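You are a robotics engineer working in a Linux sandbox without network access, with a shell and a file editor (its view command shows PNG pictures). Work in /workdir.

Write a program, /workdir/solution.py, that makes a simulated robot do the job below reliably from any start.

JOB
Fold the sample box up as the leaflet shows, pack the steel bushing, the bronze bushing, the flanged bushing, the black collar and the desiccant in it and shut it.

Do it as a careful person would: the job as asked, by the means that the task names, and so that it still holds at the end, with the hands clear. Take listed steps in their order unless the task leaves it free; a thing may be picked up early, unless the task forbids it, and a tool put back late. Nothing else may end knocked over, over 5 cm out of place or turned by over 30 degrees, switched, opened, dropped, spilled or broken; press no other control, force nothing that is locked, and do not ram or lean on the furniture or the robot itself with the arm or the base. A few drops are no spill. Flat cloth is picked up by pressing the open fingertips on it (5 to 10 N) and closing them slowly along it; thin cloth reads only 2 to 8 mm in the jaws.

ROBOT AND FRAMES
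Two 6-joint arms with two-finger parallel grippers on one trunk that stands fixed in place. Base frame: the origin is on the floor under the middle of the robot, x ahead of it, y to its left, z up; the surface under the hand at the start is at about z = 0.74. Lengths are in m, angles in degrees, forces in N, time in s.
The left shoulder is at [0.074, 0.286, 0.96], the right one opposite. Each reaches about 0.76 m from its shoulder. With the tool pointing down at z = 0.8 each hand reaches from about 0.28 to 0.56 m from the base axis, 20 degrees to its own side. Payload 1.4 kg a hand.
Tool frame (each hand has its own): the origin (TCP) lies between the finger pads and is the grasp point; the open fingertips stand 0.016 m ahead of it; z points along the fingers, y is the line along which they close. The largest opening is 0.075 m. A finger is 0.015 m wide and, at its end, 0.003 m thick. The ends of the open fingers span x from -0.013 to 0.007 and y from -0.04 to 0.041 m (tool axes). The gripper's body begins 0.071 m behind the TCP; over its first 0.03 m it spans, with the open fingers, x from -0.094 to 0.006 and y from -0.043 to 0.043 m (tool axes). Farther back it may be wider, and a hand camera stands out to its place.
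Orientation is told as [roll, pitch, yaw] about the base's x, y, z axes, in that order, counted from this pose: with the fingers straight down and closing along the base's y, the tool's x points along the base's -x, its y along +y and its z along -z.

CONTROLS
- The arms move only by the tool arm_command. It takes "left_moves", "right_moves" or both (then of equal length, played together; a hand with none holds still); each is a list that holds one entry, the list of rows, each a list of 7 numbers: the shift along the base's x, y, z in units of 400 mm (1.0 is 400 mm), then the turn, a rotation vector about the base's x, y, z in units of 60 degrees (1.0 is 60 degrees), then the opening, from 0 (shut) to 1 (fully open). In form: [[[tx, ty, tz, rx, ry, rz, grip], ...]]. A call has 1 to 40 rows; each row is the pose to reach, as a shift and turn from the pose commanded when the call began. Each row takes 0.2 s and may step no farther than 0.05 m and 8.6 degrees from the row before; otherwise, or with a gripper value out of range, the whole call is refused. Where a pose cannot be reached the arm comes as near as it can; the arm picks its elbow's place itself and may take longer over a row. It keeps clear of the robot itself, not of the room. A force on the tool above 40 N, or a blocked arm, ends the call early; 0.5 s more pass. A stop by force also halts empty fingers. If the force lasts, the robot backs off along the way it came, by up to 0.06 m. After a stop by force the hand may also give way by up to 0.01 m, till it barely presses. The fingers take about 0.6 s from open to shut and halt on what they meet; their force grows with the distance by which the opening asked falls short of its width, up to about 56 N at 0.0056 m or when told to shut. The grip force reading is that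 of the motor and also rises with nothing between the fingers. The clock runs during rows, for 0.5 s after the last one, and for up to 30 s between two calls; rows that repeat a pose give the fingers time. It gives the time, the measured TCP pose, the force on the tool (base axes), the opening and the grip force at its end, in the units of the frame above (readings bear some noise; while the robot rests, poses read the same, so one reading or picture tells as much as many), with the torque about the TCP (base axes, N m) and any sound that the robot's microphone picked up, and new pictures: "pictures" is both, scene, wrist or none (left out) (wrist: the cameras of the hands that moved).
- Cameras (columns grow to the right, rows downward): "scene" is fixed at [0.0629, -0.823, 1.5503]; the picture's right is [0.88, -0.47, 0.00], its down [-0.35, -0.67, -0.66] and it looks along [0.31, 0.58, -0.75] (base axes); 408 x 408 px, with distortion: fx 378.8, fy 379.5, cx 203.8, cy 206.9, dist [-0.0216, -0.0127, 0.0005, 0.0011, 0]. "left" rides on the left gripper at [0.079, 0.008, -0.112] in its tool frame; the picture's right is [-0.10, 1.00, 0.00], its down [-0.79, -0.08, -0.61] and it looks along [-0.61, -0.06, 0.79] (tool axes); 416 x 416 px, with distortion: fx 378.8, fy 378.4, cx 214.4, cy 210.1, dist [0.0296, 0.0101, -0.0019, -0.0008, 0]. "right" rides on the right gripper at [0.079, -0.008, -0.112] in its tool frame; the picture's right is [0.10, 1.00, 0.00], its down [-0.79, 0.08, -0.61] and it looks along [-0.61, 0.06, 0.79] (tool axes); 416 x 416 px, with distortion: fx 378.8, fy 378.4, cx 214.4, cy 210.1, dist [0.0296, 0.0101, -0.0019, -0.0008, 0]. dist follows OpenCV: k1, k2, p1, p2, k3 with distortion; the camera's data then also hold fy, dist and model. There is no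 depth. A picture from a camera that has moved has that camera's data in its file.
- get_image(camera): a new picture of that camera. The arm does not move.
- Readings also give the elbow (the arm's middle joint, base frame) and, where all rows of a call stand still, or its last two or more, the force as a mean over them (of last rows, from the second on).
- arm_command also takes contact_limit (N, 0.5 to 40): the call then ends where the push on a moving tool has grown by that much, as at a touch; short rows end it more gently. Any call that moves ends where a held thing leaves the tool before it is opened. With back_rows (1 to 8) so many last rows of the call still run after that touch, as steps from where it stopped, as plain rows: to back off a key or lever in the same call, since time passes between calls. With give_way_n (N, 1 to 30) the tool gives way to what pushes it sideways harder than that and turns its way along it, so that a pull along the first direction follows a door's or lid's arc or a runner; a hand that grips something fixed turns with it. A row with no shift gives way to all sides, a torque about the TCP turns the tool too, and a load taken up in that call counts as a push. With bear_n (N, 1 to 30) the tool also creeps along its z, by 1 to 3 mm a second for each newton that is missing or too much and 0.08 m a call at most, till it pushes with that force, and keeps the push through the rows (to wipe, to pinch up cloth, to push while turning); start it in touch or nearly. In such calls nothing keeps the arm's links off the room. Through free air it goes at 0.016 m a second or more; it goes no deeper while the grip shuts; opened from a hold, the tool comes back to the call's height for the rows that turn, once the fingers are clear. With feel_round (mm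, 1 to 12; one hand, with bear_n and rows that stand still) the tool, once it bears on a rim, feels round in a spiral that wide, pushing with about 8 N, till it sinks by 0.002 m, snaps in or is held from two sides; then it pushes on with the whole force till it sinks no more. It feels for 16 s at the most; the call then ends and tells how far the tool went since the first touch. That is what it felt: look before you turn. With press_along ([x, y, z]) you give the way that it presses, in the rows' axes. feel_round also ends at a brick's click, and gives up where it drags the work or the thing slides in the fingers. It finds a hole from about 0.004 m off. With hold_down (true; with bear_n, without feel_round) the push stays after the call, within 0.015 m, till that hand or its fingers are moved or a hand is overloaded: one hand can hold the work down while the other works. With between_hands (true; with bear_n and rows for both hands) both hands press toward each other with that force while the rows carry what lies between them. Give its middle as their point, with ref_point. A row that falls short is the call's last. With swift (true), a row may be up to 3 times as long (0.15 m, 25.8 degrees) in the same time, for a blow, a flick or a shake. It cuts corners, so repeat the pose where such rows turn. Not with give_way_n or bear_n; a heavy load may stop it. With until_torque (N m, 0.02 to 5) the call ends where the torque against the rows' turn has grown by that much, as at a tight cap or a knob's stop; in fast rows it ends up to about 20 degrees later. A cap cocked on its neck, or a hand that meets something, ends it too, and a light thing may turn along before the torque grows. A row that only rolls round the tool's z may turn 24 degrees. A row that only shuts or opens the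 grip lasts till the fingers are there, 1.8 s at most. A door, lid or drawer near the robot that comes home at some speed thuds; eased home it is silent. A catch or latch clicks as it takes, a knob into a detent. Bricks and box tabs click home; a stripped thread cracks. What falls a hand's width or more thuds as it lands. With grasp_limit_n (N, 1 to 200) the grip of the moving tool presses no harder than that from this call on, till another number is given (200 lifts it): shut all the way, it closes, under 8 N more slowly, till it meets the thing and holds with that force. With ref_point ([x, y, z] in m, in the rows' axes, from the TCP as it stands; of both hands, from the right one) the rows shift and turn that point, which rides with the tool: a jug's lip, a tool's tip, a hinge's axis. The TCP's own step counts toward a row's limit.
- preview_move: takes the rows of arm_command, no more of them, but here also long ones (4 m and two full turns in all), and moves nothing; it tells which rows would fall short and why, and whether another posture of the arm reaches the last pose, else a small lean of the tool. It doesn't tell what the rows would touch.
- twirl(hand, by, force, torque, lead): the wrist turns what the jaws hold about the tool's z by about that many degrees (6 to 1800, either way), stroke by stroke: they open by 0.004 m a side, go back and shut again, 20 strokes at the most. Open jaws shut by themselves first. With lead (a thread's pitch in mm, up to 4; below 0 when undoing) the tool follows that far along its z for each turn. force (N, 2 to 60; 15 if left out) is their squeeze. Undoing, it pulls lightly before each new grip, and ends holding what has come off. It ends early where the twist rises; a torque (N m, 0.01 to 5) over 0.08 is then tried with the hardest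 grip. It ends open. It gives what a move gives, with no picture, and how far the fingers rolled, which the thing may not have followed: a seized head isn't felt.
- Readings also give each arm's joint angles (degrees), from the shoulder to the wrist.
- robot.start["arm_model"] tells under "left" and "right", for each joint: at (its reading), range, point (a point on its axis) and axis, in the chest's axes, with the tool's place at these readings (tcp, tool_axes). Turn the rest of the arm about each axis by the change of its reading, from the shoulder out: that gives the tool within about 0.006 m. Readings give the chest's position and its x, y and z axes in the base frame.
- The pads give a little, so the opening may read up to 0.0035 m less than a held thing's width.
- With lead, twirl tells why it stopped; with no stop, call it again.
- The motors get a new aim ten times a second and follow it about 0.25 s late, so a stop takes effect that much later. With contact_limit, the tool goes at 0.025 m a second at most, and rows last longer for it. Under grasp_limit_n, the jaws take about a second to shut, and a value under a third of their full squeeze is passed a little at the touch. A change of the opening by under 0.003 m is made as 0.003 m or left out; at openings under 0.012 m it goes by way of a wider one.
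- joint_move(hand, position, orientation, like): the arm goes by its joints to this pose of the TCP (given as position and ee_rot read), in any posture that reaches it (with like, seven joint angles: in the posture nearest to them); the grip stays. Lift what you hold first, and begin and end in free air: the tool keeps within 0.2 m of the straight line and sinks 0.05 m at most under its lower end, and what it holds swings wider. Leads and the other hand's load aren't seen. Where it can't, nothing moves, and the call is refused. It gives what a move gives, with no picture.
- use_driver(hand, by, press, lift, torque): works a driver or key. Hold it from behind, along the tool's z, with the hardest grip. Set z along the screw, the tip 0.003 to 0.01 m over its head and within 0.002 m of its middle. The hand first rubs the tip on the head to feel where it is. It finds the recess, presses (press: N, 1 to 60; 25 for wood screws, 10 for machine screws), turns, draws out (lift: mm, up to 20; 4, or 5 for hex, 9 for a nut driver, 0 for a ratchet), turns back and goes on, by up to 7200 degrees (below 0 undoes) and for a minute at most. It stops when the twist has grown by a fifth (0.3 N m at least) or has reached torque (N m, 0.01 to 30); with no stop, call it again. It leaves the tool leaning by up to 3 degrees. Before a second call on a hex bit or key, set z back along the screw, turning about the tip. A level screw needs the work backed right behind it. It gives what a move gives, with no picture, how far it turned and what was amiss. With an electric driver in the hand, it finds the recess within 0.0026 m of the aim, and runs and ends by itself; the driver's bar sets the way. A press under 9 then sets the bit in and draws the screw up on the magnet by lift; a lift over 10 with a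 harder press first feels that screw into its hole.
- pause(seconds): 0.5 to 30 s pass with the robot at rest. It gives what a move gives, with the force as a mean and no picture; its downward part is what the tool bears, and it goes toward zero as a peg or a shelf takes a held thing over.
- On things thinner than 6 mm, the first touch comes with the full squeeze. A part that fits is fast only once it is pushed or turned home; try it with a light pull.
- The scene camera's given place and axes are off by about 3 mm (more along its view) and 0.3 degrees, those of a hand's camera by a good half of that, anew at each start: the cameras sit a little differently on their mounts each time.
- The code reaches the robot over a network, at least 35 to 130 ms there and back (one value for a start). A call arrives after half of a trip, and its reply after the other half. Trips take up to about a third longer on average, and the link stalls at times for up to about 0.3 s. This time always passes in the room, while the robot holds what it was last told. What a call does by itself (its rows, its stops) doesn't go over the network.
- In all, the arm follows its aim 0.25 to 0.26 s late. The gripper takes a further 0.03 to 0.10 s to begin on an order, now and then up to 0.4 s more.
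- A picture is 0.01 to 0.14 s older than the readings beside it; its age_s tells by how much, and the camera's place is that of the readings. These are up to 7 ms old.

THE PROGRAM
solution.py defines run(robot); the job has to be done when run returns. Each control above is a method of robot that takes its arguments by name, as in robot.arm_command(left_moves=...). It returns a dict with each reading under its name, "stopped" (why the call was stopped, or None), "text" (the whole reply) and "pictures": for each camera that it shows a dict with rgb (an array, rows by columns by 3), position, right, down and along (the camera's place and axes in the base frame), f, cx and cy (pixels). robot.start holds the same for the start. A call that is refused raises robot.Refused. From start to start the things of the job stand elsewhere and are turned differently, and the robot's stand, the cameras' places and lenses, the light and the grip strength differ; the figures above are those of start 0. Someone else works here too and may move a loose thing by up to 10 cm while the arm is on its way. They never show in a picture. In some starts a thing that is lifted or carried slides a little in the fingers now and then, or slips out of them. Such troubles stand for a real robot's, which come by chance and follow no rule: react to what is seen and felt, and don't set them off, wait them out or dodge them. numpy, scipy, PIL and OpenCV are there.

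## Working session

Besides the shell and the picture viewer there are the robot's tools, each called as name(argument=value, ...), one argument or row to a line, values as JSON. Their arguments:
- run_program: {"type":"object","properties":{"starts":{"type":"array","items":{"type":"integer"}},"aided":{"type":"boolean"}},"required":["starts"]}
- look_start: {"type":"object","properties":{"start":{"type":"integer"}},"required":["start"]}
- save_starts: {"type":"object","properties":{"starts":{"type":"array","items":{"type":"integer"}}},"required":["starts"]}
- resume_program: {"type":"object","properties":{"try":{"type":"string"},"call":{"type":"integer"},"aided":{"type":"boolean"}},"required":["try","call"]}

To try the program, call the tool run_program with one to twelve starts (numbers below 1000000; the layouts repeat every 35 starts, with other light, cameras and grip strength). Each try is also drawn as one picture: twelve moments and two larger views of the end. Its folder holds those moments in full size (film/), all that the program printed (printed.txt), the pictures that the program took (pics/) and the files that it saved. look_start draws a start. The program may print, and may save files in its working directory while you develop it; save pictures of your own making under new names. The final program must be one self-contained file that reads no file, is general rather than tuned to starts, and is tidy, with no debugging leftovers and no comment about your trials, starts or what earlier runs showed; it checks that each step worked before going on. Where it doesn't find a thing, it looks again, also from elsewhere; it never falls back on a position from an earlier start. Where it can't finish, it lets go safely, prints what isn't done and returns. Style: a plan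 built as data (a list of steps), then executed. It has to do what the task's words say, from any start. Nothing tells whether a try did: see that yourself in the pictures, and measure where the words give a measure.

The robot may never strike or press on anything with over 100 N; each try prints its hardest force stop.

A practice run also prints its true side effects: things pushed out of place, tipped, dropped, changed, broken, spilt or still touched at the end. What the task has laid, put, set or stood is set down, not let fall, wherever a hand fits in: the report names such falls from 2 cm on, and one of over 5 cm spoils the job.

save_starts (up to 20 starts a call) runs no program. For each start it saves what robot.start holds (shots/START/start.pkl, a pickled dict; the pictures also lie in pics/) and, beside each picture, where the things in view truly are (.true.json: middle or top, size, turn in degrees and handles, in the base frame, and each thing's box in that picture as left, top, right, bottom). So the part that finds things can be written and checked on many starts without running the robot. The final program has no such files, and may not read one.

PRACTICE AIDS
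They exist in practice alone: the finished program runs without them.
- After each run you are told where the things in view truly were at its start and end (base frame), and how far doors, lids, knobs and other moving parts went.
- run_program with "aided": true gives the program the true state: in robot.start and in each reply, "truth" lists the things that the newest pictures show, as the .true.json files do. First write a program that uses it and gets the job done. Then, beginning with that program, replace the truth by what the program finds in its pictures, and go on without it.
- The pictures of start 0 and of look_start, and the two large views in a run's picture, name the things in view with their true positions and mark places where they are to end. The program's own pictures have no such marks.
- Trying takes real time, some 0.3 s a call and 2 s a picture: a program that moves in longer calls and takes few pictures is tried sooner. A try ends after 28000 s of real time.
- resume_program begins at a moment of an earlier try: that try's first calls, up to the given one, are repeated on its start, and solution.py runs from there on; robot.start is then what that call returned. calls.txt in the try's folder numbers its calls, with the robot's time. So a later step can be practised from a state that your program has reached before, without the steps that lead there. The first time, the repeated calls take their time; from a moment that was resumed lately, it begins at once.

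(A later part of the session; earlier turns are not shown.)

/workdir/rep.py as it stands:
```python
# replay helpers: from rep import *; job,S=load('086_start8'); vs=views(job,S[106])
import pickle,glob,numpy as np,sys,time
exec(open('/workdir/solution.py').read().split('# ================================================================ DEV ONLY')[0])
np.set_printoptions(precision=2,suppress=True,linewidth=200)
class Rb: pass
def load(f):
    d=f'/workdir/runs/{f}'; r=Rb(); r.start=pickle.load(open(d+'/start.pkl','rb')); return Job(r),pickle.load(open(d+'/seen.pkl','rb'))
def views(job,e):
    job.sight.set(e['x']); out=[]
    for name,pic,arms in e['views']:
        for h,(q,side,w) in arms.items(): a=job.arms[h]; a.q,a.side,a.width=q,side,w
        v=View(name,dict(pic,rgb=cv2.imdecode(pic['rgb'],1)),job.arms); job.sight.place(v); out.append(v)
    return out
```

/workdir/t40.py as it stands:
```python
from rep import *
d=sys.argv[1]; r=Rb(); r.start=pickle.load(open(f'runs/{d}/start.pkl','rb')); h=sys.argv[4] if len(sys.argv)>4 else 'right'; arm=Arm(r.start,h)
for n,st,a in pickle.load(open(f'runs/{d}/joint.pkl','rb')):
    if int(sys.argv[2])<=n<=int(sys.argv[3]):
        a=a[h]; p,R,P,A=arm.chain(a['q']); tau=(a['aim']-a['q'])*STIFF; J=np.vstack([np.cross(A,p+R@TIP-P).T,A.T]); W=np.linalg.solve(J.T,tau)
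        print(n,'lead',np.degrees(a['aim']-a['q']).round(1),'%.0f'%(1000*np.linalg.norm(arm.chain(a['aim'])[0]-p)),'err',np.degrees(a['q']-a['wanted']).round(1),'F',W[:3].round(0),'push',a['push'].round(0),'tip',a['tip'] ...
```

```bash
cd /workdir && awk '$1>=795 && $1<=927' runs/111_start68/trace.txt | cut -c1-100 | awk '{k=$0; sub(/.*\|[0-9]/,"",k); print}' | head -100; cat runs/111_start68/printed.txt | head -20; ls runs/111_start68
```

```text
795 2283 r arrive:977/travel:306 [-5 73 90] w0.0 g37 [-2 -2  1] |411 -231 0.7 0| fr=89 top=82 in=97 
797 2284 r press_home:1528/arrive:983 [-4 74 90] w0.0 g38 [-4 -1  0] |411 -231 0.7 0| fr=89 top=82 i
798 2285 r press_home:1529 [-3 75 71] w0.0 g38 [ 1 -1  2] |411 -231 0.7 0| fr=89 top=82 in=97 bk=40 
799 2286 r press_home:1529 [-4 74 70] w0.0 g37 [-2  0  1] |411 -231 0.7 0| fr=89 top=82 in=97 bk=40 
800 2289 r press_home:1530/bear:275 [-7 73 61] w0.0 g38 [ 1 -2 24] |411 -231 0.7 0| fr=90 top=82 in=
802 2293 r press_home:1532 [  3  76 111] w0.0 g37 [-1  0 -1] |411 -231 0.7 0| fr=89 top=82 in=97 bk=
803 2302 r view_from:916/travel:306 [ -8 100 165] w74.7 g0 [ 2  2 -3] |411 -231 0.7 0| fr=89 top=82 
805 2305 r view_from:916/travel:306 [-48  45 104] w74.7 g0 [ 4  1 -1] |411 -231 0.6 0| fr=89 top=82 
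808 2312 r carry:1645/travel:306 [-49 405  51] w67.7 g0 [-5 -8 -1] |411 -231 0.7 0| fr=89 top=82 in=
809 2313 r carry:1645/travel:306 [-42 408  61] w67.7 g0 [-7 -8  1] |411 -231 0.7 0| fr=89 top=82 in=
811 2316 r pack:1734/carry:1654 [-40 405  28] w67.7 g0 [0 0 2] |411 -231 0.7 0| fr=89 top=82 in=97 b
812 2317 r pack:1734/carry:1654 [-40 403  24] w67.7 g0 [ -7 -11   3] |411 -231 0.7 0| fr=89 top=82 i
813 2318 r carry:1656/jaws:326 [-41 404  23] w43.7 g38 [-5 -8  4] |411 -231 0.7 0| fr=89 top=82 in=9
814 2319 r carry:1656/jaws:326 [-41 404  23] w43.7 g37 [-6 -7  2] |411 -231 0.7 0| fr=89 top=82 in=9
815 2320 r carry:1656/jaws:326 [-41 404  23] w43.7 g37 [-5 -7  3] |411 -231 0.7 0| fr=89 top=82 in=9
816 2321 r pinch:334/jaws:326 [-41 404  23] w43.7 g38 [-6 -6  3] |411 -231 0.7 0| fr=89 top=82 in=97
817 2326 r carry:1663/travel:306 [-7 25 85] w43.7 g38 [ 6  1 -2] |411 -231 0.6 0| fr=89 top=82 in=97
818 2327 r carry:1663/travel:306 [-8 28 85] w43.7 g37 [-1  0 -3] |411 -231 0.6 0| fr=89 top=82 in=97
819 2329 r pack:1734/carry:1664 [-10  28  27] w43.7 g37 [0 0 0] |411 -231 0.6 0| fr=89 top=82 in=97 
820 2330 r pack:1734/carry:1664 [-9 27 30] w43.7 g37 [-1 -1 -4] |411 -231 0.6 0| fr=89 top=82 in=97 
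821 2332 r pack:1734/carry:1671 [-9 27 22] w43.7 g38 [0 0 4] |411 -231 0.6 0| fr=89 top=82 in=97 bk=
822 2334 r pack:1734/carry:1672 [-6 27 22] w53.6 g0 [ 0 -1  1] |411 -231 0.6 0| fr=89 top=82 in=97 b
823 2335 r pack:1734/carry:1673 [ 0 29 90] w53.6 g0 [-1  0 -3] |411 -231 0.7 0| fr=89 top=82 in=97 b
826 2340 r park:876/travel:306 [-114 -190  206] w53.6 g0 [ 0  1 -2] |411 -231 0.5 0| fr=89 top=82 in
827 2345 l carry:1645/travel:306 [106 425  51] w62.2 g0 [-4  2  1] |411 -231 0.5 0| fr=89 top=82 in=
828 2346 l carry:1645/travel:306 [108 426  54] w62.2 g0 [-6  1  0] |411 -231 0.5 0| fr=89 top=82 in=
830 2348 l pack:1741/carry:1654 [113 424  26] w62.2 g0 [0 1 2] |411 -231 0.5 0| fr=89 top=82 in=97 b
831 2349 l pack:1741/carry:1654 [104 427  20] w62.2 g0 [-5  1  2] |411 -231 0.5 0| fr=89 top=82 in=9
832 2351 l carry:1656/jaws:326 [104 427  20] w37.4 g36 [0 0 2] |411 -231 0.5 0| fr=89 top=82 in=97 b
833 2352 l carry:1656/jaws:326 [104 427  20] w37.4 g36 [ 0 -1  3] |411 -231 0.5 0| fr=89 top=82 in=9
834 2352 l carry:1656/jaws:326 [104 427  20] w37.4 g36 [0 0 2] |411 -231 0.5 0| fr=89 top=82 in=97 b
835 2353 l pinch:334/jaws:326 [104 427  20] w37.4 g36 [1 0 2] |411 -231 0.5 0| fr=89 top=82 in=97 bk
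836 2357 l carry:1663/travel:306 [-63 161  50] w37.4 g36 [-1 -1 -1] |411 -231 0.8 0| fr=89 top=82 in
837 2358 l carry:1663/travel:306 [-54 157  52] w37.4 g36 [ 1 -2 -2] |411 -231 0.8 0| fr=89 top=82 in
838 2360 l pack:1741/carry:1664 [-54 157  31] w37.4 g36 [0 0 1] |411 -231 0.8 0| fr=89 top=82 in=97 
839 2361 l pack:1741/carry:1664 [-55 161  26] w37.4 g35 [-6  8  0] |411 -231 0.8 0| fr=89 top=82 in=
840 2363 l pack:1741/carry:1671 [-53 159  23] w37.4 g36 [-1  0  3] |411 -231 0.8 0| fr=89 top=82 in=
841 2364 l pack:1741/carry:1672 [-52 160  23] w58.1 g0 [-5  4  1] |411 -231 0.8 0| fr=89 top=82 in=9
842 2366 l pack:1741/carry:1673 [-51 162  62] w58.1 g0 [ 0  0 -2] |411 -231 0.8 0| fr=89 top=82 in=9
844 2371 l park:876/travel:306 [-131  566  207] w58.1 g0 [4 0 0] |411 -231 0.5 0| fr=89 top=82 in=97
845 2375 r carry:1645/travel:306 [-53 174  53] w61.4 g0 [ 0 -1  2] |411 -231 0.6 0| fr=89 top=82 in=
846 2376 r carry:1645/travel:306 [-51 169  51] w61.4 g0 [-4 -2  1] |411 -231 0.6 0| fr=89 top=82 in=
848 2379 r pack:1734/carry:1654 [-49 173  20] w61.4 g0 [0 0 1] |411 -231 0.6 0| fr=89 top=82 in=97 b
849 2380 r pack:1734/carry:1654 [-49 171  21] w61.4 g0 [-4 -2  1] |411 -231 0.6 0| fr=89 top=82 in=9
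850 2381 r carry:1656/jaws:326 [-50 171  20] w37.4 g37 [-2 -2  2] |411 -231 0.6 0| fr=89 top=82 in=9
851 2382 r carry:1656/jaws:326 [-50 171  20] w37.4 g37 [-2 -1  2] |411 -231 0.6 0| fr=89 top=82 in=9
852 2383 r carry:1656/jaws:326 [-50 171  20] w37.4 g36 [-2 -1  3] |411 -231 0.6 0| fr=89 top=82 in=9
853 2384 r pinch:334/jaws:326 [-50 171  20] w37.4 g37 [-2 -2  3] |411 -231 0.6 0| fr=89 top=82 in=97
854 2387 r carry:1663/travel:306 [49 25 85] w37.4 g36 [-7 -2 -2] |411 -231 0.6 0| fr=89 top=82 in=97
855 2388 r carry:1663/travel:306 [54 27 90] w37.4 g38 [-6 -2 -2] |411 -231 0.6 0| fr=89 top=82 in=97
856 2390 r pack:1734/carry:1664 [52 26 26] w37.4 g37 [1 0 1] |411 -231 0.6 0| fr=89 top=82 in=97 bk=
857 2391 r pack:1734/carry:1664 [49 27 29] w37.4 g37 [-2  0 -4] |411 -231 0.6 0| fr=89 top=82 in=97 
858 2393 r pack:1734/carry:1671 [51 28 22] w37.4 g36 [-4 -1  3] |411 -231 0.6 0| fr=89 top=82 in=97 
859 2395 r pack:1734/carry:1672 [51 28 22] w47.4 g0 [-2 -1  2] |411 -231 0.6 0| fr=89 top=82 in=97 b
860 2396 r pack:1734/carry:1673 [53 27 85] w47.4 g0 [-1  0 -3] |411 -231 0.6 0| fr=89 top=82 in=97 b
863 2401 r carry:1645/travel:306 [ 86 292  57] w72.2 g0 [-4 -3  0] |411 -231 0.7 0| fr=89 top=82 in=
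864 2402 r carry:1645/travel:306 [ 88 290  57] w72.2 g0 [-5 -3  0] |411 -231 0.7 0| fr=89 top=82 in=
866 2404 r pack:1734/carry:1654 [ 91 294  30] w72.2 g0 [0 0 3] |411 -231 0.7 0| fr=89 top=82 in=97 b
867 2405 r pack:1734/carry:1654 [ 88 291  21] w72.2 g0 [-6 -5  2] |411 -231 0.7 0| fr=89 top=82 in=9
868 2407 r carry:1656/jaws:326 [ 87 291  21] w46.6 g36 [-2 -1  2] |411 -231 0.7 0| fr=89 top=82 in=9
869 2408 r carry:1656/jaws:326 [ 87 291  21] w46.6 g37 [-4 -2  4] |411 -231 0.7 0| fr=89 top=82 in=9
870 2409 r carry:1658/jaws:326 [ 88 290  21] w59.9 g0 [-3 -3  2] |411 -231 0.7 0| fr=89 top=82 in=97
871 2411 r pack:1734/carry:1660 [ 87 289  26] w59.6 g0 [-1 -1 -2] |411 -231 0.7 0| fr=89 top=82 in=9
872 2412 r pack:1734/carry:1660 [ 94 295  37] w59.6 g0 [-2 -1 -2] |411 -231 0.7 0| fr=89 top=82 in=9
873 2414 r carry:1656/jaws:326 [ 95 295  41] w35.2 g36 [0 0 0] |411 -231 0.7 0| fr=89 top=82 in=97 b
874 2414 r carry:1656/jaws:326 [ 95 295  41] w35.2 g36 [0 0 0] |411 -231 0.7 0| fr=89 top=82 in=97 b
875 2415 r pinch:334/jaws:326 [ 95 295  41] w35.2 g36 [0 0 0] |411 -231 0.7 0| fr=89 top=82 in=97 bk
876 2421 r carry:1663/travel:306 [ 26 -29  89] w35.2 g36 [5 2 0] |364 -298 -26.1 0| fr=89 top=82 in=
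877 2422 r carry:1663/travel:306 [ 27 -29  89] w35.2 g36 [ 6  0 -1] |364 -298 -26.1 0| fr=89 top=82 
878 2424 r pack:1734/carry:1664 [ 42 -24  57] w36.3 g42 [-3  0 15] |373 -278 -27.6 38| fr=89 top=83 
879 2424 r pack:1734/carry:1664 [ 42 -24  56] w36.3 g41 [-2  0 22] |373 -279 -27.5 38| fr=89 top=83 
880 2426 r pack:1734/carry:1671 [ 43 -25  56] w36.3 g42 [-4 -1 18] |374 -278 -27.5 38| fr=89 top=83 
881 2428 r pack:1734/carry:1672 [ 43 -26  50] w44.8 g0 [-1  0 12] |375 -277 -28.9 36| fr=89 top=83 i
882 2430 r pack:1734/carry:1673 [ 27 -32  94] w45.1 g0 [ 0 -1 -3] |376 -284 -23.8 0| fr=90 top=81 in
884 2433 r view_from:916/travel:306 [-25  -2 133] w75.1 g0 [-5 -1 -1] |376 -284 -23.8 0| fr=90 top=8
886 2436 r view_from:916/travel:306 [-12 -17 135] w75.1 g0 [5 0 0] |376 -284 -23.8 0| fr=90 top=81 i
888 2442 r view_from:916/travel:306 [-17  16 138] w75.1 g0 [-4  0  0] |376 -284 -23.8 0| fr=90 top=8
891 2449 r park:876/travel:306 [-112 -188  206] w75.1 g0 [4 0 0] |376 -284 -23.8 0| fr=90 top=81 in=
892 2452 l carry:1645/travel:306 [-88 511  53] w71.0 g0 [-2  1  1] |376 -284 -23.8 0| fr=90 top=81 i
893 2453 l carry:1645/travel:306 [-86 512  55] w71.0 g0 [ 0  0 -2] |376 -284 -23.8 0| fr=90 top=81 i
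895 2455 l pack:1741/carry:1654 [-85 511  22] w71.0 g0 [1 0 2] |376 -284 -23.8 0| fr=90 top=81 in=98
896 2456 l pack:1741/carry:1654 [-87 512  22] w71.0 g0 [-3  0  1] |376 -284 -23.8 0| fr=90 top=81 in
897 2458 l carry:1656/jaws:326 [-86 512  23] w46.2 g36 [-2  1  1] |376 -284 -23.8 0| fr=90 top=81 in
898 2459 l carry:1656/jaws:326 [-86 512  23] w46.2 g36 [-2  0  0] |376 -284 -23.8 0| fr=90 top=81 in
899 2460 l carry:1656/jaws:326 [-86 512  23] w46.2 g36 [-2  0  0] |376 -284 -23.8 0| fr=90 top=81 in
900 2460 l pinch:334/jaws:326 [-86 512  23] w46.2 g36 [-2  0  0] |376 -284 -23.8 0| fr=90 top=81 in=
901 2466 l carry:1663/travel:306 [-57 158  55] w46.2 g36 [-4  7 -1] |376 -284 -23.7 0| fr=90 top=81 
902 2467 l carry:1663/travel:306 [-51 157  56] w46.2 g36 [-1  2 -2] |376 -284 -23.7 0| fr=90 top=81 
903 2469 l pack:1741/carry:1664 [-51 158  25] w46.2 g36 [ 0 -1  0] |376 -284 -23.7 0| fr=90 top=81 i
904 2470 l pack:1741/carry:1664 [-55 162  27] w46.2 g36 [ 5 -7 -2] |376 -284 -23.9 0| fr=90 top=81 i
905 2472 l pack:1741/carry:1671 [-55 162  25] w46.2 g36 [-4  4  4] |376 -284 -23.9 0| fr=90 top=81 i
906 2473 l pack:1741/carry:1672 [-52 157  24] w67.3 g0 [ 4 -5 -1] |376 -284 -23.7 0| fr=90 top=81 in
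907 2475 l pack:1741/carry:1673 [-54 160  61] w67.3 g0 [ 0  1 -2] |376 -284 -23.9 0| fr=90 top=81 in
909 2480 l park:876/travel:306 [-132  565  208] w67.3 g0 [ 3 -1  2] |376 -284 -23.8 0| fr=90 top=81 
910 2484 r carry:1645/travel:306 [-57 183  52] w71.0 g0 [-1 -2  2] |376 -284 -23.8 0| fr=90 top=81 i
911 2485 r carry:1645/travel:306 [-59 178  49] w71.0 g0 [-6 -2  1] |376 -284 -23.8 0| fr=90 top=81 i
913 2487 r pack:1734/carry:1654 [-55 186  21] w71.0 g0 [0 0 2] |376 -284 -23.8 0| fr=90 top=81 in=98
914 2488 r pack:1734/carry:1654 [-53 183  21] w71.0 g0 [-3 -2  0] |376 -284 -23.8 0| fr=90 top=81 in
915 2490 r carry:1656/jaws:326 [-53 184  21] w46.2 g35 [-2 -1  1] |376 -284 -23.8 0| fr=90 top=81 in
916 2491 r carry:1656/jaws:326 [-53 184  21] w46.2 g36 [-2 -1  1] |376 -284 -23.8 0| fr=90 top=81 in
26: the left hand has missed the front wall
26: the left hand has missed the front wall
FAILED 26 shut the lid
t3359 cpu129 |414 -218 -25.4 0| fr=89 top=91 in=88 bk=27 lid=-2 fl=77 ns=89 nfe=90 nbe=83 nw=86 fs=89 ffe=90 fbe=83 fw=86
calls.txt
film
film.png
joint.pkl
log.txt
pics
printed.txt
seen.pkl
solution.py
start.pkl
state0.pkl
state1.pkl
state10.pkl
state11.pkl
state12.pkl
state13.pkl
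state14.pkl
state15.pkl
state16.pkl
state17.pkl
state18.pkl
state19.pkl
state2.pkl
state20.pkl
state21.pkl
state22.pkl
state23.pkl
state24.pkl
state25.pkl
state26.pkl
state3.pkl
state4.pkl
state5.pkl
state6.pkl
state7.pkl
state8.pkl
state9.pkl
trace.txt
```

```bash
cd /workdir && python t40.py runs/111_start68 863 877 right | cut -c1-230; cat p2_box.py | sed -n 1,80p; grep -n "PARTS *=" -A8 p3_see.py
```

```text
# ---------------------------------------------------------------- the box and the parts

CARD = 3.


def whole(half):
    return half + [(-x, y) for x, y in half[::-1]]


# name: parent, a point of the hinge, the way out from it, outline; in mm on the flat blank, +y toward the front wall
PANELS = {
    'base': (None, None, None, whole([(96.5, -81.6), (96.5, 81.6)])),
    'front': ('base', (0, 81.6), (0, 1), whole([(96.5, 81.6), (96.5, 128.6)])),
    'top': ('front', (0, 128.6), (0, 1), whole([(94, 128.6), (94, 135.4)])),
    'inner': ('top', (0, 135.4), (0, 1),
              whole([(94, 135.4), (91.5, 181.5), (71, 181.5), (68, 185), (38, 185), (35, 181.5)])),
    'back': ('base', (0, -81.6), (0, -1), whole([(96.5, -128.8), (96.5, -81.6)])),
    'lid': ('back', (0, -128.8), (0, -1), whole([(91.9, -281.5), (91.9, -128.8)])),
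    'flap': ('lid', (0, -281.5), (0, -1), whole([(75, -320), (88, -281.5)])),
}
for _side, _s in (('near', -1), ('far', 1)):
    for _name, _parent, _hinge, _out, _outline in (
            ('side', 'base', (96.5, 0), (1, 0), [(96.5, -78.2), (143.8, -78.2), (143.8, 78.2), (96.5, 78.2)]),
            ('front ear', _side + ' side', (120.5, 78.2), (0, 1), [(99, 78.2), (142, 78.2), (142, 118), (131, 136.5), (99, 136.5)]),
            ('back ear', _side + ' side', (120.5, -78.2), (0, -1), [(99, -131.5), (131, -131.5), (142, -114), (142, -78.2), (99, -78.2)]),
            ('wing', 'lid', (91.9, -219), (1, 0), [(91.9, -275), (130, -259), (130, -179), (122, -161), (110, -146), (91.9, -134)])):
        PANELS[f'{_side} {_name}'] = (_parent, (_s * _hinge[0], _hinge[1]), (_s * _out[0], _out[1]),
                                      [(_s * x, y) for x, y in _outline[::_s]])
HINGES = [name for name in PANELS if name != 'base']
SLABS = {name: MM * np.array([(x, y, z) for x, y in panel[3] if y < 182 for z in (0, CARD)]) for name, panel in PANELS.items()}

# in mm: waist is the width in the jaws, slot the place in the box, and each rim has a radius, a height and a weight
Part = namedtuple('Part', 'diameter waist height colour slot rims')
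PARTS = {
    'steel bushing': Part(44, 44, 20, 'grey', (0, 27), [(21.5, 20, 0.7), (14.8, 20, 0.5), (18, 20, -0.4)]),
    'bronze bushing': Part(38, 38, 21, 'orange', (52, 27), [(18.5, 20, 0.5), (14, 20, 0.5)]),
    'flanged bushing': Part(48, 36, 21, 'grey', (27, -30), [(18, 20, 0.6), (14.5, 20, 0.25), (23.7, 4, 0.3), (21.5, 20, -0.4)]),
    'black collar': Part(47, 47, 17, 'black', (-27, -30), [(23.5, 17, 0.6), (14.8, 17, 0.5)]),
    'desiccant': Part(38, 37, 20, 'green', (-52, 27), [(18.7, 20, 1)]),
}


class Box:
    """Where the box lies and how far each hinge is folded (degrees)."""

    def __init__(self):
        self.origin, self.yaw = np.array([0, 0, TABLE]), 0.
        self.angle = dict.fromkeys(HINGES, 0.)

    @property
    def R(self):
        return turn(Z, self.yaw)

    def at(self, *p):
        """A point given in mm in the box's axes."""
        return self.origin + self.R @ np.ravel(p) * MM

    def frames(self, **angles):
        """For each panel, the turn and shift that take points of the flat blank (m) to the room."""
        out = {'base': (self.R, self.origin)}
        for name in HINGES:
            parent, hinge, way, _ = PANELS[name]
            R, t = out[parent]
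            h = np.array([*hinge, CARD / 2]) * MM
            Q = turn(np.cross([*way, 0], Z), angles.get(name.replace(' ', '_'), self.angle[name]))
            out[name] = (R @ Q, t + R @ (h - Q @ h))
        return out

    def local(self, p):
        """A point of the room in mm in the box's axes."""
        return (p - self.origin) @ self.R / MM

    def on(self, name, x, y, z=CARD / 2, **angles):
        """A point of the flat blank (mm) as it rides on its panel, and that panel's axes."""
        R, t = self.frames(**angles)[name]
        return R @ np.array([x, y, z]) * MM + t, R

    def corners(self):
        return [SLABS[name] @ R.T + t for name, (R, t) in self.frames().items()]Traceback (most recent call last):
  File "/workdir/t40.py", line 2, in <module>
    d=sys.argv[1]; r=Rb(); r.start=pickle.load(open(f'runs/{d}/start.pkl','rb')); h=sys.argv[4] if len(sys.argv)>4 else 'right'; arm=Arm(r.start,h)
                                               ~~~~^^^^^^^^^^^^^^^^^^^^^^^^^^^^
FileNotFoundError: [Errno 2] No such file or directory: 'runs/runs/111_start68/start.pkl'
```

```bash
cd /workdir && cat t40.py; python t40.py 111_start68 863 877 right | cut -c1-230; grep -E "^ *(86[6-9]|87[0-6]) " runs/111_start68/calls.txt | cut -c1-260
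```

```text
from rep import *
d=sys.argv[1]; r=Rb(); r.start=pickle.load(open(f'runs/{d}/start.pkl','rb')); h=sys.argv[4] if len(sys.argv)>4 else 'right'; arm=Arm(r.start,h)
for n,st,a in pickle.load(open(f'runs/{d}/joint.pkl','rb')):
    if int(sys.argv[2])<=n<=int(sys.argv[3]):
        a=a[h]; p,R,P,A=arm.chain(a['q']); tau=(a['aim']-a['q'])*STIFF; J=np.vstack([np.cross(A,p+R@TIP-P).T,A.T]); W=np.linalg.solve(J.T,tau)
        print(n,'lead',np.degrees(a['aim']-a['q']).round(1),'%.0f'%(1000*np.linalg.norm(arm.chain(a['aim'])[0]-p)),'err',np.degrees(a['q']-a['wanted']).round(1),'F',W[:3].round(0),'push',a['push'].round(0),'tip',a['tip'].round(0),'goal',None if a['goal'] is None else a['goal'].round(0))
863 lead [ 0.   1.3 -0.  -0.8  0.5 -0.4] 11 err [ 0.4  0.   0.8 -0.2  0.3 -0.4] F [11.  9. -2.] push [0. 0. 0.] tip [ 92. 289.  39.] goal [ 96. 290.  43.]
864 lead [-0.   0.7 -1.  -0.3 -0.3  1. ] 4 err [-0.1 -0.1  0.9 -0.2 -0.3 -0.3] F [24. 20.  3.] push [0. 0. 0.] tip [ 93. 288.  39.] goal [ 96. 290.  43.]
866 lead [ 0.   1.8 -0.  -0.4 -0.2  0.3] 17 err [-0.  -0.5  0.8 -0.6 -0.3 -0.3] F [15. 12. -3.] push [0. 0. 0.] tip [ 96. 292.  12.] goal [ 96. 291.  11.]
867 lead [ 0.   1.8 -1.5  1.7  0.7  0.6] 12 err [-0.   0.   1.6 -0.9 -0.1 -0.3] F [41. 33. -0.] push [0. 0. 0.] tip [ 93. 289.   4.] goal [ 96. 291.  11.]
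868 lead [ 0.   1.6 -1.1  1.2  0.8  0.5] 12 err [-0.   0.2  1.1 -0.4 -0.2 -0.2] F [32. 26. -1.] push [0. 0. 0.] tip [ 92. 289.   4.] goal [ 96. 291.  11.]
869 lead [ 0.   1.6 -1.1  1.2  0.8  0.5] 12 err [-0.   0.2  1.1 -0.4 -0.2 -0.2] F [32. 26. -1.] push [0. 0. 0.] tip [ 92. 289.   4.] goal [ 96. 291.  11.]
870 lead [-0.   1.5 -1.   1.2  0.5  0.5] 12 err [ 0.   0.3  1.  -0.3  0.1 -0.2] F [30. 24. -1.] push [0. 0. 0.] tip [ 93. 288.   4.] goal [ 96. 291.  11.]
871 lead [ 0.  -1.6 -1.7  1.   0.4  0.2] 25 err [-0.1  0.3  0.9  0.   0.1 -0.3] F [16. 13.  7.] push [0. 0. 0.] tip [ 92. 287.   8.] goal [ 96. 291.  16.]
872 lead [-0.  -1.8 -0.8  0.3  0.2  0.4] 22 err [-0.   0.2 -0.9  0.2  0.1 -0.3] F [-2. -1.  5.] push [0. 0. 0.] tip [ 99. 293.  19.] goal [ 96. 291.  16.]
873 lead [ 0.1 -1.2 -1.   0.4  0.3  0.4] 18 err [-0.1 -0.4 -0.8  0.1 -0.  -0.3] F [6. 5. 5.] push [0. 0. 0.] tip [100. 294.  23.] goal [ 96. 291.  16.]
874 lead [ 0.1 -1.3 -0.8  0.3  0.3  0.3] 18 err [-0.1 -0.3 -0.9  0.2  0.  -0.2] F [3. 3. 4.] push [0. 0. 0.] tip [100. 294.  23.] goal [ 96. 291.  16.]
875 lead [ 0.1 -1.3 -0.8  0.3  0.3  0.3] 18 err [-0.1 -0.3 -0.9  0.2  0.  -0.2] F [3. 3. 4.] push [0. 0. 0.] tip [100. 294.  23.] goal [ 96. 291.  16.]
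876 lead [-0.1 -1.4  0.7 -1.1 -0.2 -0.3] 8 err [-0.3  0.1  0.   0.1 -0.6 -0.4] F [-11.  -1.   2.] push [0. 0. 0.] tip [ 27. -30.  71.] goal [ 28. -30.  72.]
877 lead [ 0.4 -1.6  0.2 -0.8  0.8  0.8] 11 err [-0.2  0.1  0.2 -0.4 -0.2 -0.1] F [-9.  1.  4.] push [0. 0. 0.] tip [ 28. -30.  71.] goal [ 28. -30.  72.]
866 2404.2 s arm_command
867 2405.4 s arm_command
868 2407.0 s arm_command
869 2407.8 s arm_command
870 2408.9 s arm_command
871 2410.7 s arm_command
872 2411.8 s arm_command
873 2413.6 s arm_command
874 2414.4 s arm_command
875 2415.3 s arm_command
876 2420.6 s arm_command
```

```bash
cd /workdir && cat p3_see.py | sed -n 1,330p
```

```text
# ---------------------------------------------------------------- seeing

FINGER = [(0, -6, 2.5), (22, -22, 6), (56, -47, 20), (82, -94, 25)]    # mm: height over the tip, back edge, thickness
AROUND = np.array([(0.028 * cos(a), 0.028 * sin(a), z) for a in range(0, 360, 60) for z in (0.003, 0.022)])    # round any part
TABLE_END = -0.8                                       # right of this y other furniture may stand, in the colour of card
SIGHTLINE = np.array([-sin(24), 0, cos(24)])           # through the part of a hand's picture that its fingers leave clear


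def lookup(image, uv):
    """The picture's values at pixel positions."""
    flat = uv.reshape(len(uv), -1, 2).astype(np.float32)
    values = cv2.remap(image, flat[..., 0], flat[..., 1], cv2.INTER_LINEAR, borderMode=cv2.BORDER_REPLICATE)
    return values.reshape(uv.shape[:-1] + image.shape[2:])


def fill(image, uv, value=1):
    cv2.fillConvexPoly(image, cv2.convexHull(np.round(np.clip(uv, -5000, 5000) * 8).astype(np.int32)), value, shift=3)


class View:
    """A picture, with what it takes to work out where its camera truly stood."""

    def __init__(self, name, picture, arms):
        self.name, self.arm, self.jitter = name, arms.get(name), np.zeros(6)
        self.rgb = picture['rgb'].astype(np.float32)
        self.K = np.array([[picture['f'], 0, picture['cx']], [0, picture.get('fy', picture['f']), picture['cy']], [0, 0, 1]])
        self.lens = np.array(picture.get('dist', np.zeros(5)), float)
        self.p = np.array(picture['position'], float)
        self.R = Rot.from_matrix(np.array([picture['right'], picture['down'], picture['along']], float).T).as_matrix()
        smooth = cv2.GaussianBlur(self.rgb, (0, 0), 0.7)
        self.red = smooth[..., 0] - smooth[..., 2]
        self.warmth = self.red / (smooth.mean(2) + 15)
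        self.free = np.ones(self.red.shape, np.uint8)
        self.tcp, self.tool = self.p, self.R
        if self.arm:
            self.q, self.side, self.width = self.arm.q.copy(), self.arm.side.copy(), self.arm.width
            self.tcp, self.tool = self.arm.chain(self.q)[:2]
            self.hide_hand()
        self.mount = self.tool.T @ (self.p - self.tcp), self.tool.T @ self.R
        self.place(np.zeros(6))
        self.hide_surroundings()
        for arm in arms.values():
            if arm is not self.arm:
                self.hide_arm(arm)

    def hide_surroundings(self):
        rows, columns = np.indices(self.free.shape)
        rays = np.dstack([columns, rows, np.ones_like(rows)]) @ np.linalg.inv(self.K).T @ self.R.T
        self.free[self.p[1] + rays[..., 1] * (TABLE - self.p[2]) / np.minimum(rays[..., 2], -0.01) < TABLE_END] = 0

    def hide_arm(self, arm):
        tcp, R, joints, _ = arm.true_chain(arm.true_q())
        cube = 0.04 * (np.indices((2, 2, 2)).reshape(3, -1).T * 2 - 1)
        tips = MM * np.array([(x, s * (arm.width / 2 + 5), 3) for x in (-9, 9) for s in (-1, 1)])
        pieces = [np.vstack([joints[a] + cube, joints[b] + cube]) for a, b in ((0, 2), (2, 3), (3, 5))]
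        for piece in pieces + [tcp + (np.vstack([HULL, tips]) + TIP) @ R.T]:
            if ((piece - self.p) @ self.R[:, 2]).min() > 0.02:
                fill(self.free, self.project(piece), 0)

    def hide_hand(self):
        pieces = [[(x, y, -h) for x in (-94, 7) for y in (-60, 60) for h in (80, 106)]]
        for s in (-1, 1):
            for pair in zip(FINGER, FINGER[1:]):
                pieces.append([(x, s * (self.width / 2 + y), -h) for h, back, thick in pair for x in (back, 7) for y in (0, thick)])
        for piece in pieces:
            fill(self.free, self.project(self.on_hand(piece)), 0)
        self.free = cv2.erode(self.free, np.ones((25, 25), np.uint8))

    def on_hand(self, points):
        return self.tcp + (np.array(points) * MM + TIP) @ self.tool.T

    def place(self, error):
        """Puts the camera where the known errors have it; gives its motion with each of them and with each joint."""
        offsets = joints = np.zeros((6, 6))
        if self.arm:
            q = self.q + self.arm.bias(self.q) - PLAY * self.side + self.jitter
            self.tcp, self.tool, points, axes = self.arm.true_chain(q)
            offsets, joints = (np.hstack([np.cross(points, axes) - lever, axes]) for lever in (self.arm.levers, 0))
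        self.p = self.tcp + self.tool @ (self.mount[0] + error[:3])
        self.R = self.tool @ Rot.from_rotvec(error[3:]).as_matrix() @ self.mount[1]
        axes = self.tool.T
        return np.vstack([offsets, np.eye(3, 6), np.hstack([axes, 0 * axes]), np.hstack([np.cross(self.p, axes), axes]), joints])

    def project(self, points):
        Q = (points - self.p) @ self.R
        x, y = np.moveaxis(Q[..., :2] / np.maximum(Q[..., 2:], 0.01), -1, 0)
        k1, k2, p1, p2 = self.lens[:4]
        r = np.minimum(x * x + y * y, 1.5)
        k = 1 + k1 * r + k2 * r * r
        bent = np.stack([x * k + 2 * p1 * x * y + p2 * (r + 2 * x * x), y * k + p1 * (r + 2 * y * y) + 2 * p2 * x * y], -1)
        return bent * self.K.diagonal()[:2] + self.K[:2, 2]

    def shows(self, uv):
        inside = (uv > 2).all(-1) & (uv < np.array(self.red.shape[::-1]) - 3).all(-1)
        return inside & (lookup(self.free, uv) > 0)

    def wrench(self, points, normals):
        """How far (pixels) points move along picture directions, for each shift and turn of them."""
        uv = self.project(points)
        g = np.stack([np.sum((self.project(points + 1e-4 * e) - uv) * normals, -1) for e in np.eye(3)], -1) / 1e-4
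        return np.hstack([g, np.cross(points, g)])

    def shape(self, frames):
        """The pixels that the box covers."""
        mask = np.zeros(self.red.shape, np.uint8)
        for name, (R, t) in frames.items():
            fill(mask, self.project(SLABS[name] @ R.T + t))
        return mask

    def card(self, mask=None):
        """From -1 (not card) to 1 (card) for each pixel; mask tells roughly where the card is."""
        inside = np.zeros_like(self.free) if mask is None else mask & self.free
        plain = np.median(self.warmth[(self.free > inside) & (self.warmth < 0.25)].tolist() or [0])
        brown = np.median(self.warmth[inside > 0]) if inside.sum() > 500 else 0
        return np.clip((self.warmth - plain) / max(brown - plain, 0.35) * 4 - 2, -1, 1) * self.free

    def outline(self, frames, reach=3):
        """The points of the box's edges that show against the background: panel, point, and normal in the picture.
        Where another edge runs close behind one, as on a wall seen edge-on, neither is given."""
        names, faces, along = EDGES
        R, t = (np.array([frames[name][k] for name in PANELS])[names] for k in (0, 1))
        faces, along = np.einsum('nij,nkj->nki', R, faces) + t[:, None], np.einsum('nij,nj->ni', R, along)
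        uv = self.project(faces)
        tangent = self.project(faces[:, 0] + along * MM) - uv[:, 0]
        length = np.linalg.norm(tangent, axis=1, keepdims=True)
        normal = tangent[:, ::-1] * [1, -1] / (length + 1e-9)
        mask, middle = self.shape(frames), uv.mean(1)
        covered = lambda d: lookup(mask, middle + d * normal) > 0
        normal *= np.where(covered(4), -1, 1)[:, None]
        outer = np.argmax(np.einsum('nkj,nj->nk', uv, normal), 1)
        points = faces[np.arange(len(faces)), outer] * 0.6 + faces.mean(1) * 0.4
        use = (length[:, 0] > 0.25) & covered(-2) & ~covered(4) & ~covered(4 + reach / 3)
        use = np.flatnonzero(use & self.shows(middle + 3 * normal) & self.shows(middle - 3 * normal))
        across, beside = (d @ middle.T - np.sum(d * middle[use], 1, keepdims=True) for d in (normal[use], normal[use, ::-1] * [1, -1]))
        i, j = np.nonzero((np.abs(across) < min(3 + reach, 14)) & (np.abs(beside) < 6) & (np.abs(normal[use] @ normal.T) > 0.9))
        depth = np.linalg.norm(np.cross(points[j] - points[use[i]], along[use[i]]), axis=1)
        use = np.delete(use, i[depth > 0.025])
        return names[use], points[use], normal[use]

    def edges(self, frames, reach):
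        """The outline's points whose edge is found within reach pixels, and how far off it lies."""
        names, points, normal = self.outline(frames, reach)
        if not len(names):
            return names, points, normal, np.zeros(0)
        uv, step = self.project(points), max(0.5, reach / 12)
        s = np.arange(-reach - 3 * step, reach + 3.1 * step, step)
        line = uv[:, None] + normal[:, None] * s[:, None]
        values = lookup(self.red if reach < 6 else cv2.GaussianBlur(self.warmth, (0, 0), step), line)
        drop, s = values[:, 1:-3] - values[:, 3:-1], s[2:-2]
        drop *= self.shows(line[:, 4:]) & self.shows(line[:, :-4])
        k = np.clip(np.argmax(drop * np.exp(-0.5 * (s / reach) ** 2), 1), 1, len(s) - 2)
        a, b, c = (drop[np.arange(len(k)), k + d] for d in (-1, 0, 1))
        shift = s[k] + step * np.clip(0.5 * (a - c) / np.minimum(a - 2 * b + c, -1e-9), -1, 1)
        card = self.card(self.shape(frames))
        inner, beyond = (lookup(card, uv + normal * (shift + d)[:, None]) for d in (-2 - step, 2 + step))
        good = (b > 0) & (inner - beyond > 0.8)
        return names[good], points[good], normal[good], shift[good]

    def steps_along(self, xs):
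        """For each x, how sharply the colour changes all along that line on the table's plane; nan where it is not seen."""
        grid = np.stack(np.meshgrid(xs, np.arange(-0.6, 0.4, 0.005), [TABLE], indexing='ij'), -1)[:, :, 0]
        uv = self.project(grid)
        plane = cv2.blur(lookup(np.log(self.rgb + 10), uv), (7, 2))
        bare = cv2.erode(np.uint8(self.shows(uv) & (lookup(self.warmth, uv) < 0.25)), np.ones((5, 7), np.uint8)) > 0
        change = np.linalg.norm(np.roll(plane, 2, 0) - np.roll(plane, -2, 0), axis=2)
        change[:2] = change[-2:] = 0
        return np.array([np.percentile(row[seen], 35) if seen.sum() > 12 else np.nan for row, seen in zip(change, bare)])

    def field(self, floor):
        """The middle and half the width of the patch of a level plane in which a hand's picture is searched for parts."""
        ray = self.tool @ SIGHTLINE
        reach = (floor - self.p[2]) / ray[2]
        return self.p + ray * reach, 0.6 * reach

    def clarity(self, spots):
        """From 0 to 1, how well a part at each of these spots on the table would show."""
        centre, span = self.field(TABLE)
        slant = angle_of(self.p[2] - TABLE, np.linalg.norm((spots - self.p)[:, :2], axis=1))
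        shown = self.shows(self.project(spots[:, None] + AROUND)).all(1) & (np.abs(spots - centre) < span).all(1)
        return np.interp(slant, [46, 64], [1, 0]) * shown

    def rings(self, names, centre, span, floor):
        """Where the named parts may stand within span of centre, by its circular edges and its colour: (score, name, xy)."""
        cell = 1.25
        steps = np.arange(-span - 0.03, span + 0.03, cell * MM)
        grid = np.stack(np.meshgrid(steps, steps, indexing='ij'), -1) + centre[:2]
        k = np.arange(-22, 23) * cell
        spoke = k[:, None] + 1j * k + 1e-9
        smooth, slopes, found = cv2.GaussianBlur(self.rgb, (0, 0), 0.7), {}, []
        for height in (4, 17, 20):
            uv = self.project(np.dstack([grid, np.full(grid.shape[:2], floor + height * MM)]))
            top, shown = lookup(smooth, uv), self.shows(uv)
            along, across = np.gradient(top, axis=(0, 1))
            slope = np.mean((along + 1j * across) ** 2, 2)
            slopes[height] = shown * slope / (np.abs(slope) + 6)
        plain = top[shown & (lookup(self.warmth, uv) < 0.25)]
        r, g, b = np.moveaxis(top / (np.median(plain, 0) + 1 if len(plain) > 8000 else 130), -1, 0)
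        neutral = (r < 1.4 * b) & (g < 1.3 * r)
        colours = dict(orange=(r > 2.2 * b) & (r > 0.4), green=g > 1.5 * r, black=neutral & (g < 0.6), grey=neutral & (g > 0.47))
        for name in names:
            part, score = PARTS[name], 0
            for radius, height, weight in part.rims:
                ring = np.exp(-0.5 * ((np.abs(spoke) - radius) / 0.7) ** 2)
                ring = weight * ring / ring.sum() * (spoke / np.abs(spoke)) ** 2
                score += cv2.filter2D(slopes[height].real, -1, ring.real) + cv2.filter2D(slopes[height].imag, -1, ring.imag)
            face = np.abs(np.abs(spoke) - part.rims[0][0] + 2.5) < 1.5
            score *= np.minimum(1, 1.4 * cv2.filter2D(colours[part.colour] * 1., -1, face / face.sum()))
            peaks = (score > 0.3) & (score == cv2.dilate(score, np.ones((21, 21))))
            found += [(score[i, j], name, grid[i, j]) for i, j in np.argwhere(peaks)]
        return found


def edge_points(spacing=4):
    """Points along all panels' outlines: panel number, the point on both faces, and the outline's direction."""
    names, faces, along = [], [], []
    for number, (_, _, _, outline) in enumerate(PANELS.values()):
        for a, b in zip(np.array(outline), np.roll(outline, -1, 0)):
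            length = np.linalg.norm(b - a)
            for s in np.arange(3, length - 2, spacing):
                names.append(number)
                faces.append([[*(a + (b - a) * s / length), z] for z in (0, CARD)])
                along.append([*(b - a) / length, 0])
    return np.array(names), np.array(faces) * MM, np.array(along)


EDGES = edge_points()


class Sight:
    """One running estimate: for each camera its arm's joint offsets and shift and its mount; then the box's pose and hinges."""
    FIRST, BOX, FOLDS = {'left': 0, 'right': 15, 'scene': 30}, 45, 48
    JITTER = np.radians([0.08, 0.08, 0.08, 0.15, 0.15, 0.2])
    TOLERANCE = np.radians(np.r_[([0.5] * 6 + [0.12] * 6 + [0.4] * 3) * 2, [90] * 15, 0.12, 0.12, 0.5, [1] * len(HINGES)])

    def __init__(self, arms, box):
        self.arms, self.box = arms, box
        hand = np.r_[np.radians([0.7, 0.6, 0.9, 2.5, 2.5, 3]), [0.0015] * 3, [0.0025] * 3, np.radians([0.25] * 3)]
        scene = np.r_[[1e-6] * 9, [0.005] * 3, np.radians([0.35] * 3)]
        self.cov = np.diag(np.r_[hand, hand, scene, [1e-4] * 3, np.radians([0.2] * len(HINGES))] ** 2)
        self.errors = np.zeros(self.BOX)

    def get(self):
        box = self.box
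        return np.r_[self.errors, box.origin[:2], np.radians([box.yaw] + [box.angle[name] for name in HINGES])]

    def set(self, x):
        self.errors, pose, folds = np.split(x.copy(), [self.BOX, self.FOLDS])
        for name, arm in self.arms.items():
            arm.calibrate(*np.split(x[self.FIRST[name]:][:9], [6]))
        self.box.origin, self.box.yaw = np.array([*pose[:2], TABLE]), np.degrees(pose[2])
        self.box.angle = dict(zip(HINGES, np.degrees(folds)))

    def place(self, view):
        first = self.FIRST[view.name]
        return view.place(self.errors[first + 9:first + 15])

    def loosen(self, shift, spin):
        """The box may have moved so far (mm, degrees), and its folds may have crept."""
        creep = [0.05 + abs(self.box.angle[name]) / 300 for name in HINGES]
        drift = np.radians(([0.02] * 6 + [0] * 9) * 2 + [0] * 15)
        self.cov += np.diag(np.r_[drift, shift * MM, shift * MM, np.radians([spin] + creep)] ** 2)

    def settle(self, name, angle, spread):
        """A hinge's angle is known from elsewhere, to within so many degrees."""
        k, self.box.angle[name] = self.FOLDS + HINGES.index(name), angle
        self.cov[k] = self.cov[:, k] = 0
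        self.cov[k, k] = np.radians(spread) ** 2

    def box_twists(self, frames):
        """For each panel, its motion with the box's pose and with each hinge."""
        twists = {'base': np.zeros((3 + len(HINGES), 6))}
        twists['base'][:3] = [[*X, 0, 0, 0], [*Y, 0, 0, 0], [*np.cross(self.box.origin, Z), *Z]]
        for k, name in enumerate(HINGES):
            parent, hinge, way, _ = PANELS[name]
            R, t = frames[parent]
            axis, point = R @ np.cross([*way, 0], Z), R @ np.array([*hinge, CARD / 2]) * MM + t
            twists[name] = twists[parent].copy()
            twists[name][3 + k] = [*np.cross(point, axis), *axis]
        return np.array([twists[name] for name in PANELS])

    def jacobian(self, view, twists, panels, points, normals):
        """How the outline's points move across their edges with the estimate, and with the play of the view's own arm."""
        wrench, first = view.wrench(points, normals), self.FIRST[view.name]
        J, own = np.zeros((len(points), len(self.cov))), -wrench @ self.place(view).T
        J[:, first:first + 15] = own[:, :15]
        J[:, self.BOX:] = np.einsum('nkj,nj->nk', twists[panels], wrench)
        return J, own[:, 15:]

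    def best_views(self, views, count):
        """Which of these imagined pictures would together settle the most doubt."""
        frames, gains, chosen = self.box.frames(), [], []
        twists, known = self.box_twists(frames), np.linalg.inv(self.cov)
        for view in views:
            self.place(view)
            J, play = (part / 3 for part in self.jacobian(view, twists, *view.outline(frames, 12)))
            gains.append(J.T @ J - J.T @ play @ np.linalg.solve(play.T @ play + np.diag(self.JITTER ** -2), play.T @ J))
        for _ in range(min(count, len(views))):
            doubt = lambda k: np.inf if k in chosen else np.linalg.inv(known + gains[k]).diagonal() @ self.TOLERANCE ** -2
            chosen.append(min(range(len(views)), key=doubt))
            known += gains[chosen[-1]]
        return chosen

    def fit(self, views, reaches=(36, 24, 14, 8, 5, 3, 3)):
        """Fits the box's outline to the pictures, from coarse to fine; gives the covariance that results."""
        prior, n = self.get(), len(self.cov)
        weight = np.diag(np.r_[np.zeros(n), np.tile(self.JITTER ** -2, len(views))])
        weight[:n, :n] = np.linalg.inv(self.cov)
        x = np.zeros(len(weight))
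        for reach in reaches:
            frames = self.box.frames()
            twists, rows, shifts = self.box_twists(frames), [], []
            for k, view in enumerate(views):
                view.jitter = x[n + 6 * k:][:6]
                self.place(view)
                *outline, shift = view.edges(frames, reach)
                J = np.zeros((len(shift), len(x)))
                J[:, :n], J[:, n + 6 * k:n + 6 * k + 6] = self.jacobian(view, twists, *outline)
                rows.append(J)
                shifts.append(shift)
            J, shift, step = np.vstack(rows), np.concatenate(shifts), np.zeros(len(x))
            for scale in reach * np.array([1, 0.5, 0.3, 0.25]):
                w = 1 / (1 + ((shift - J @ step) / scale) ** 2) / (2 + reach / 3) ** 2
                total = (J.T * w) @ J + weight
                step = np.linalg.solve(total, (J.T * w) @ shift - weight @ x)
            x = x + step
            self.set(prior + x[:n])
        for k, view in enumerate(views):
            view.jitter = x[n + 6 * k:][:6]
            self.place(view)
```

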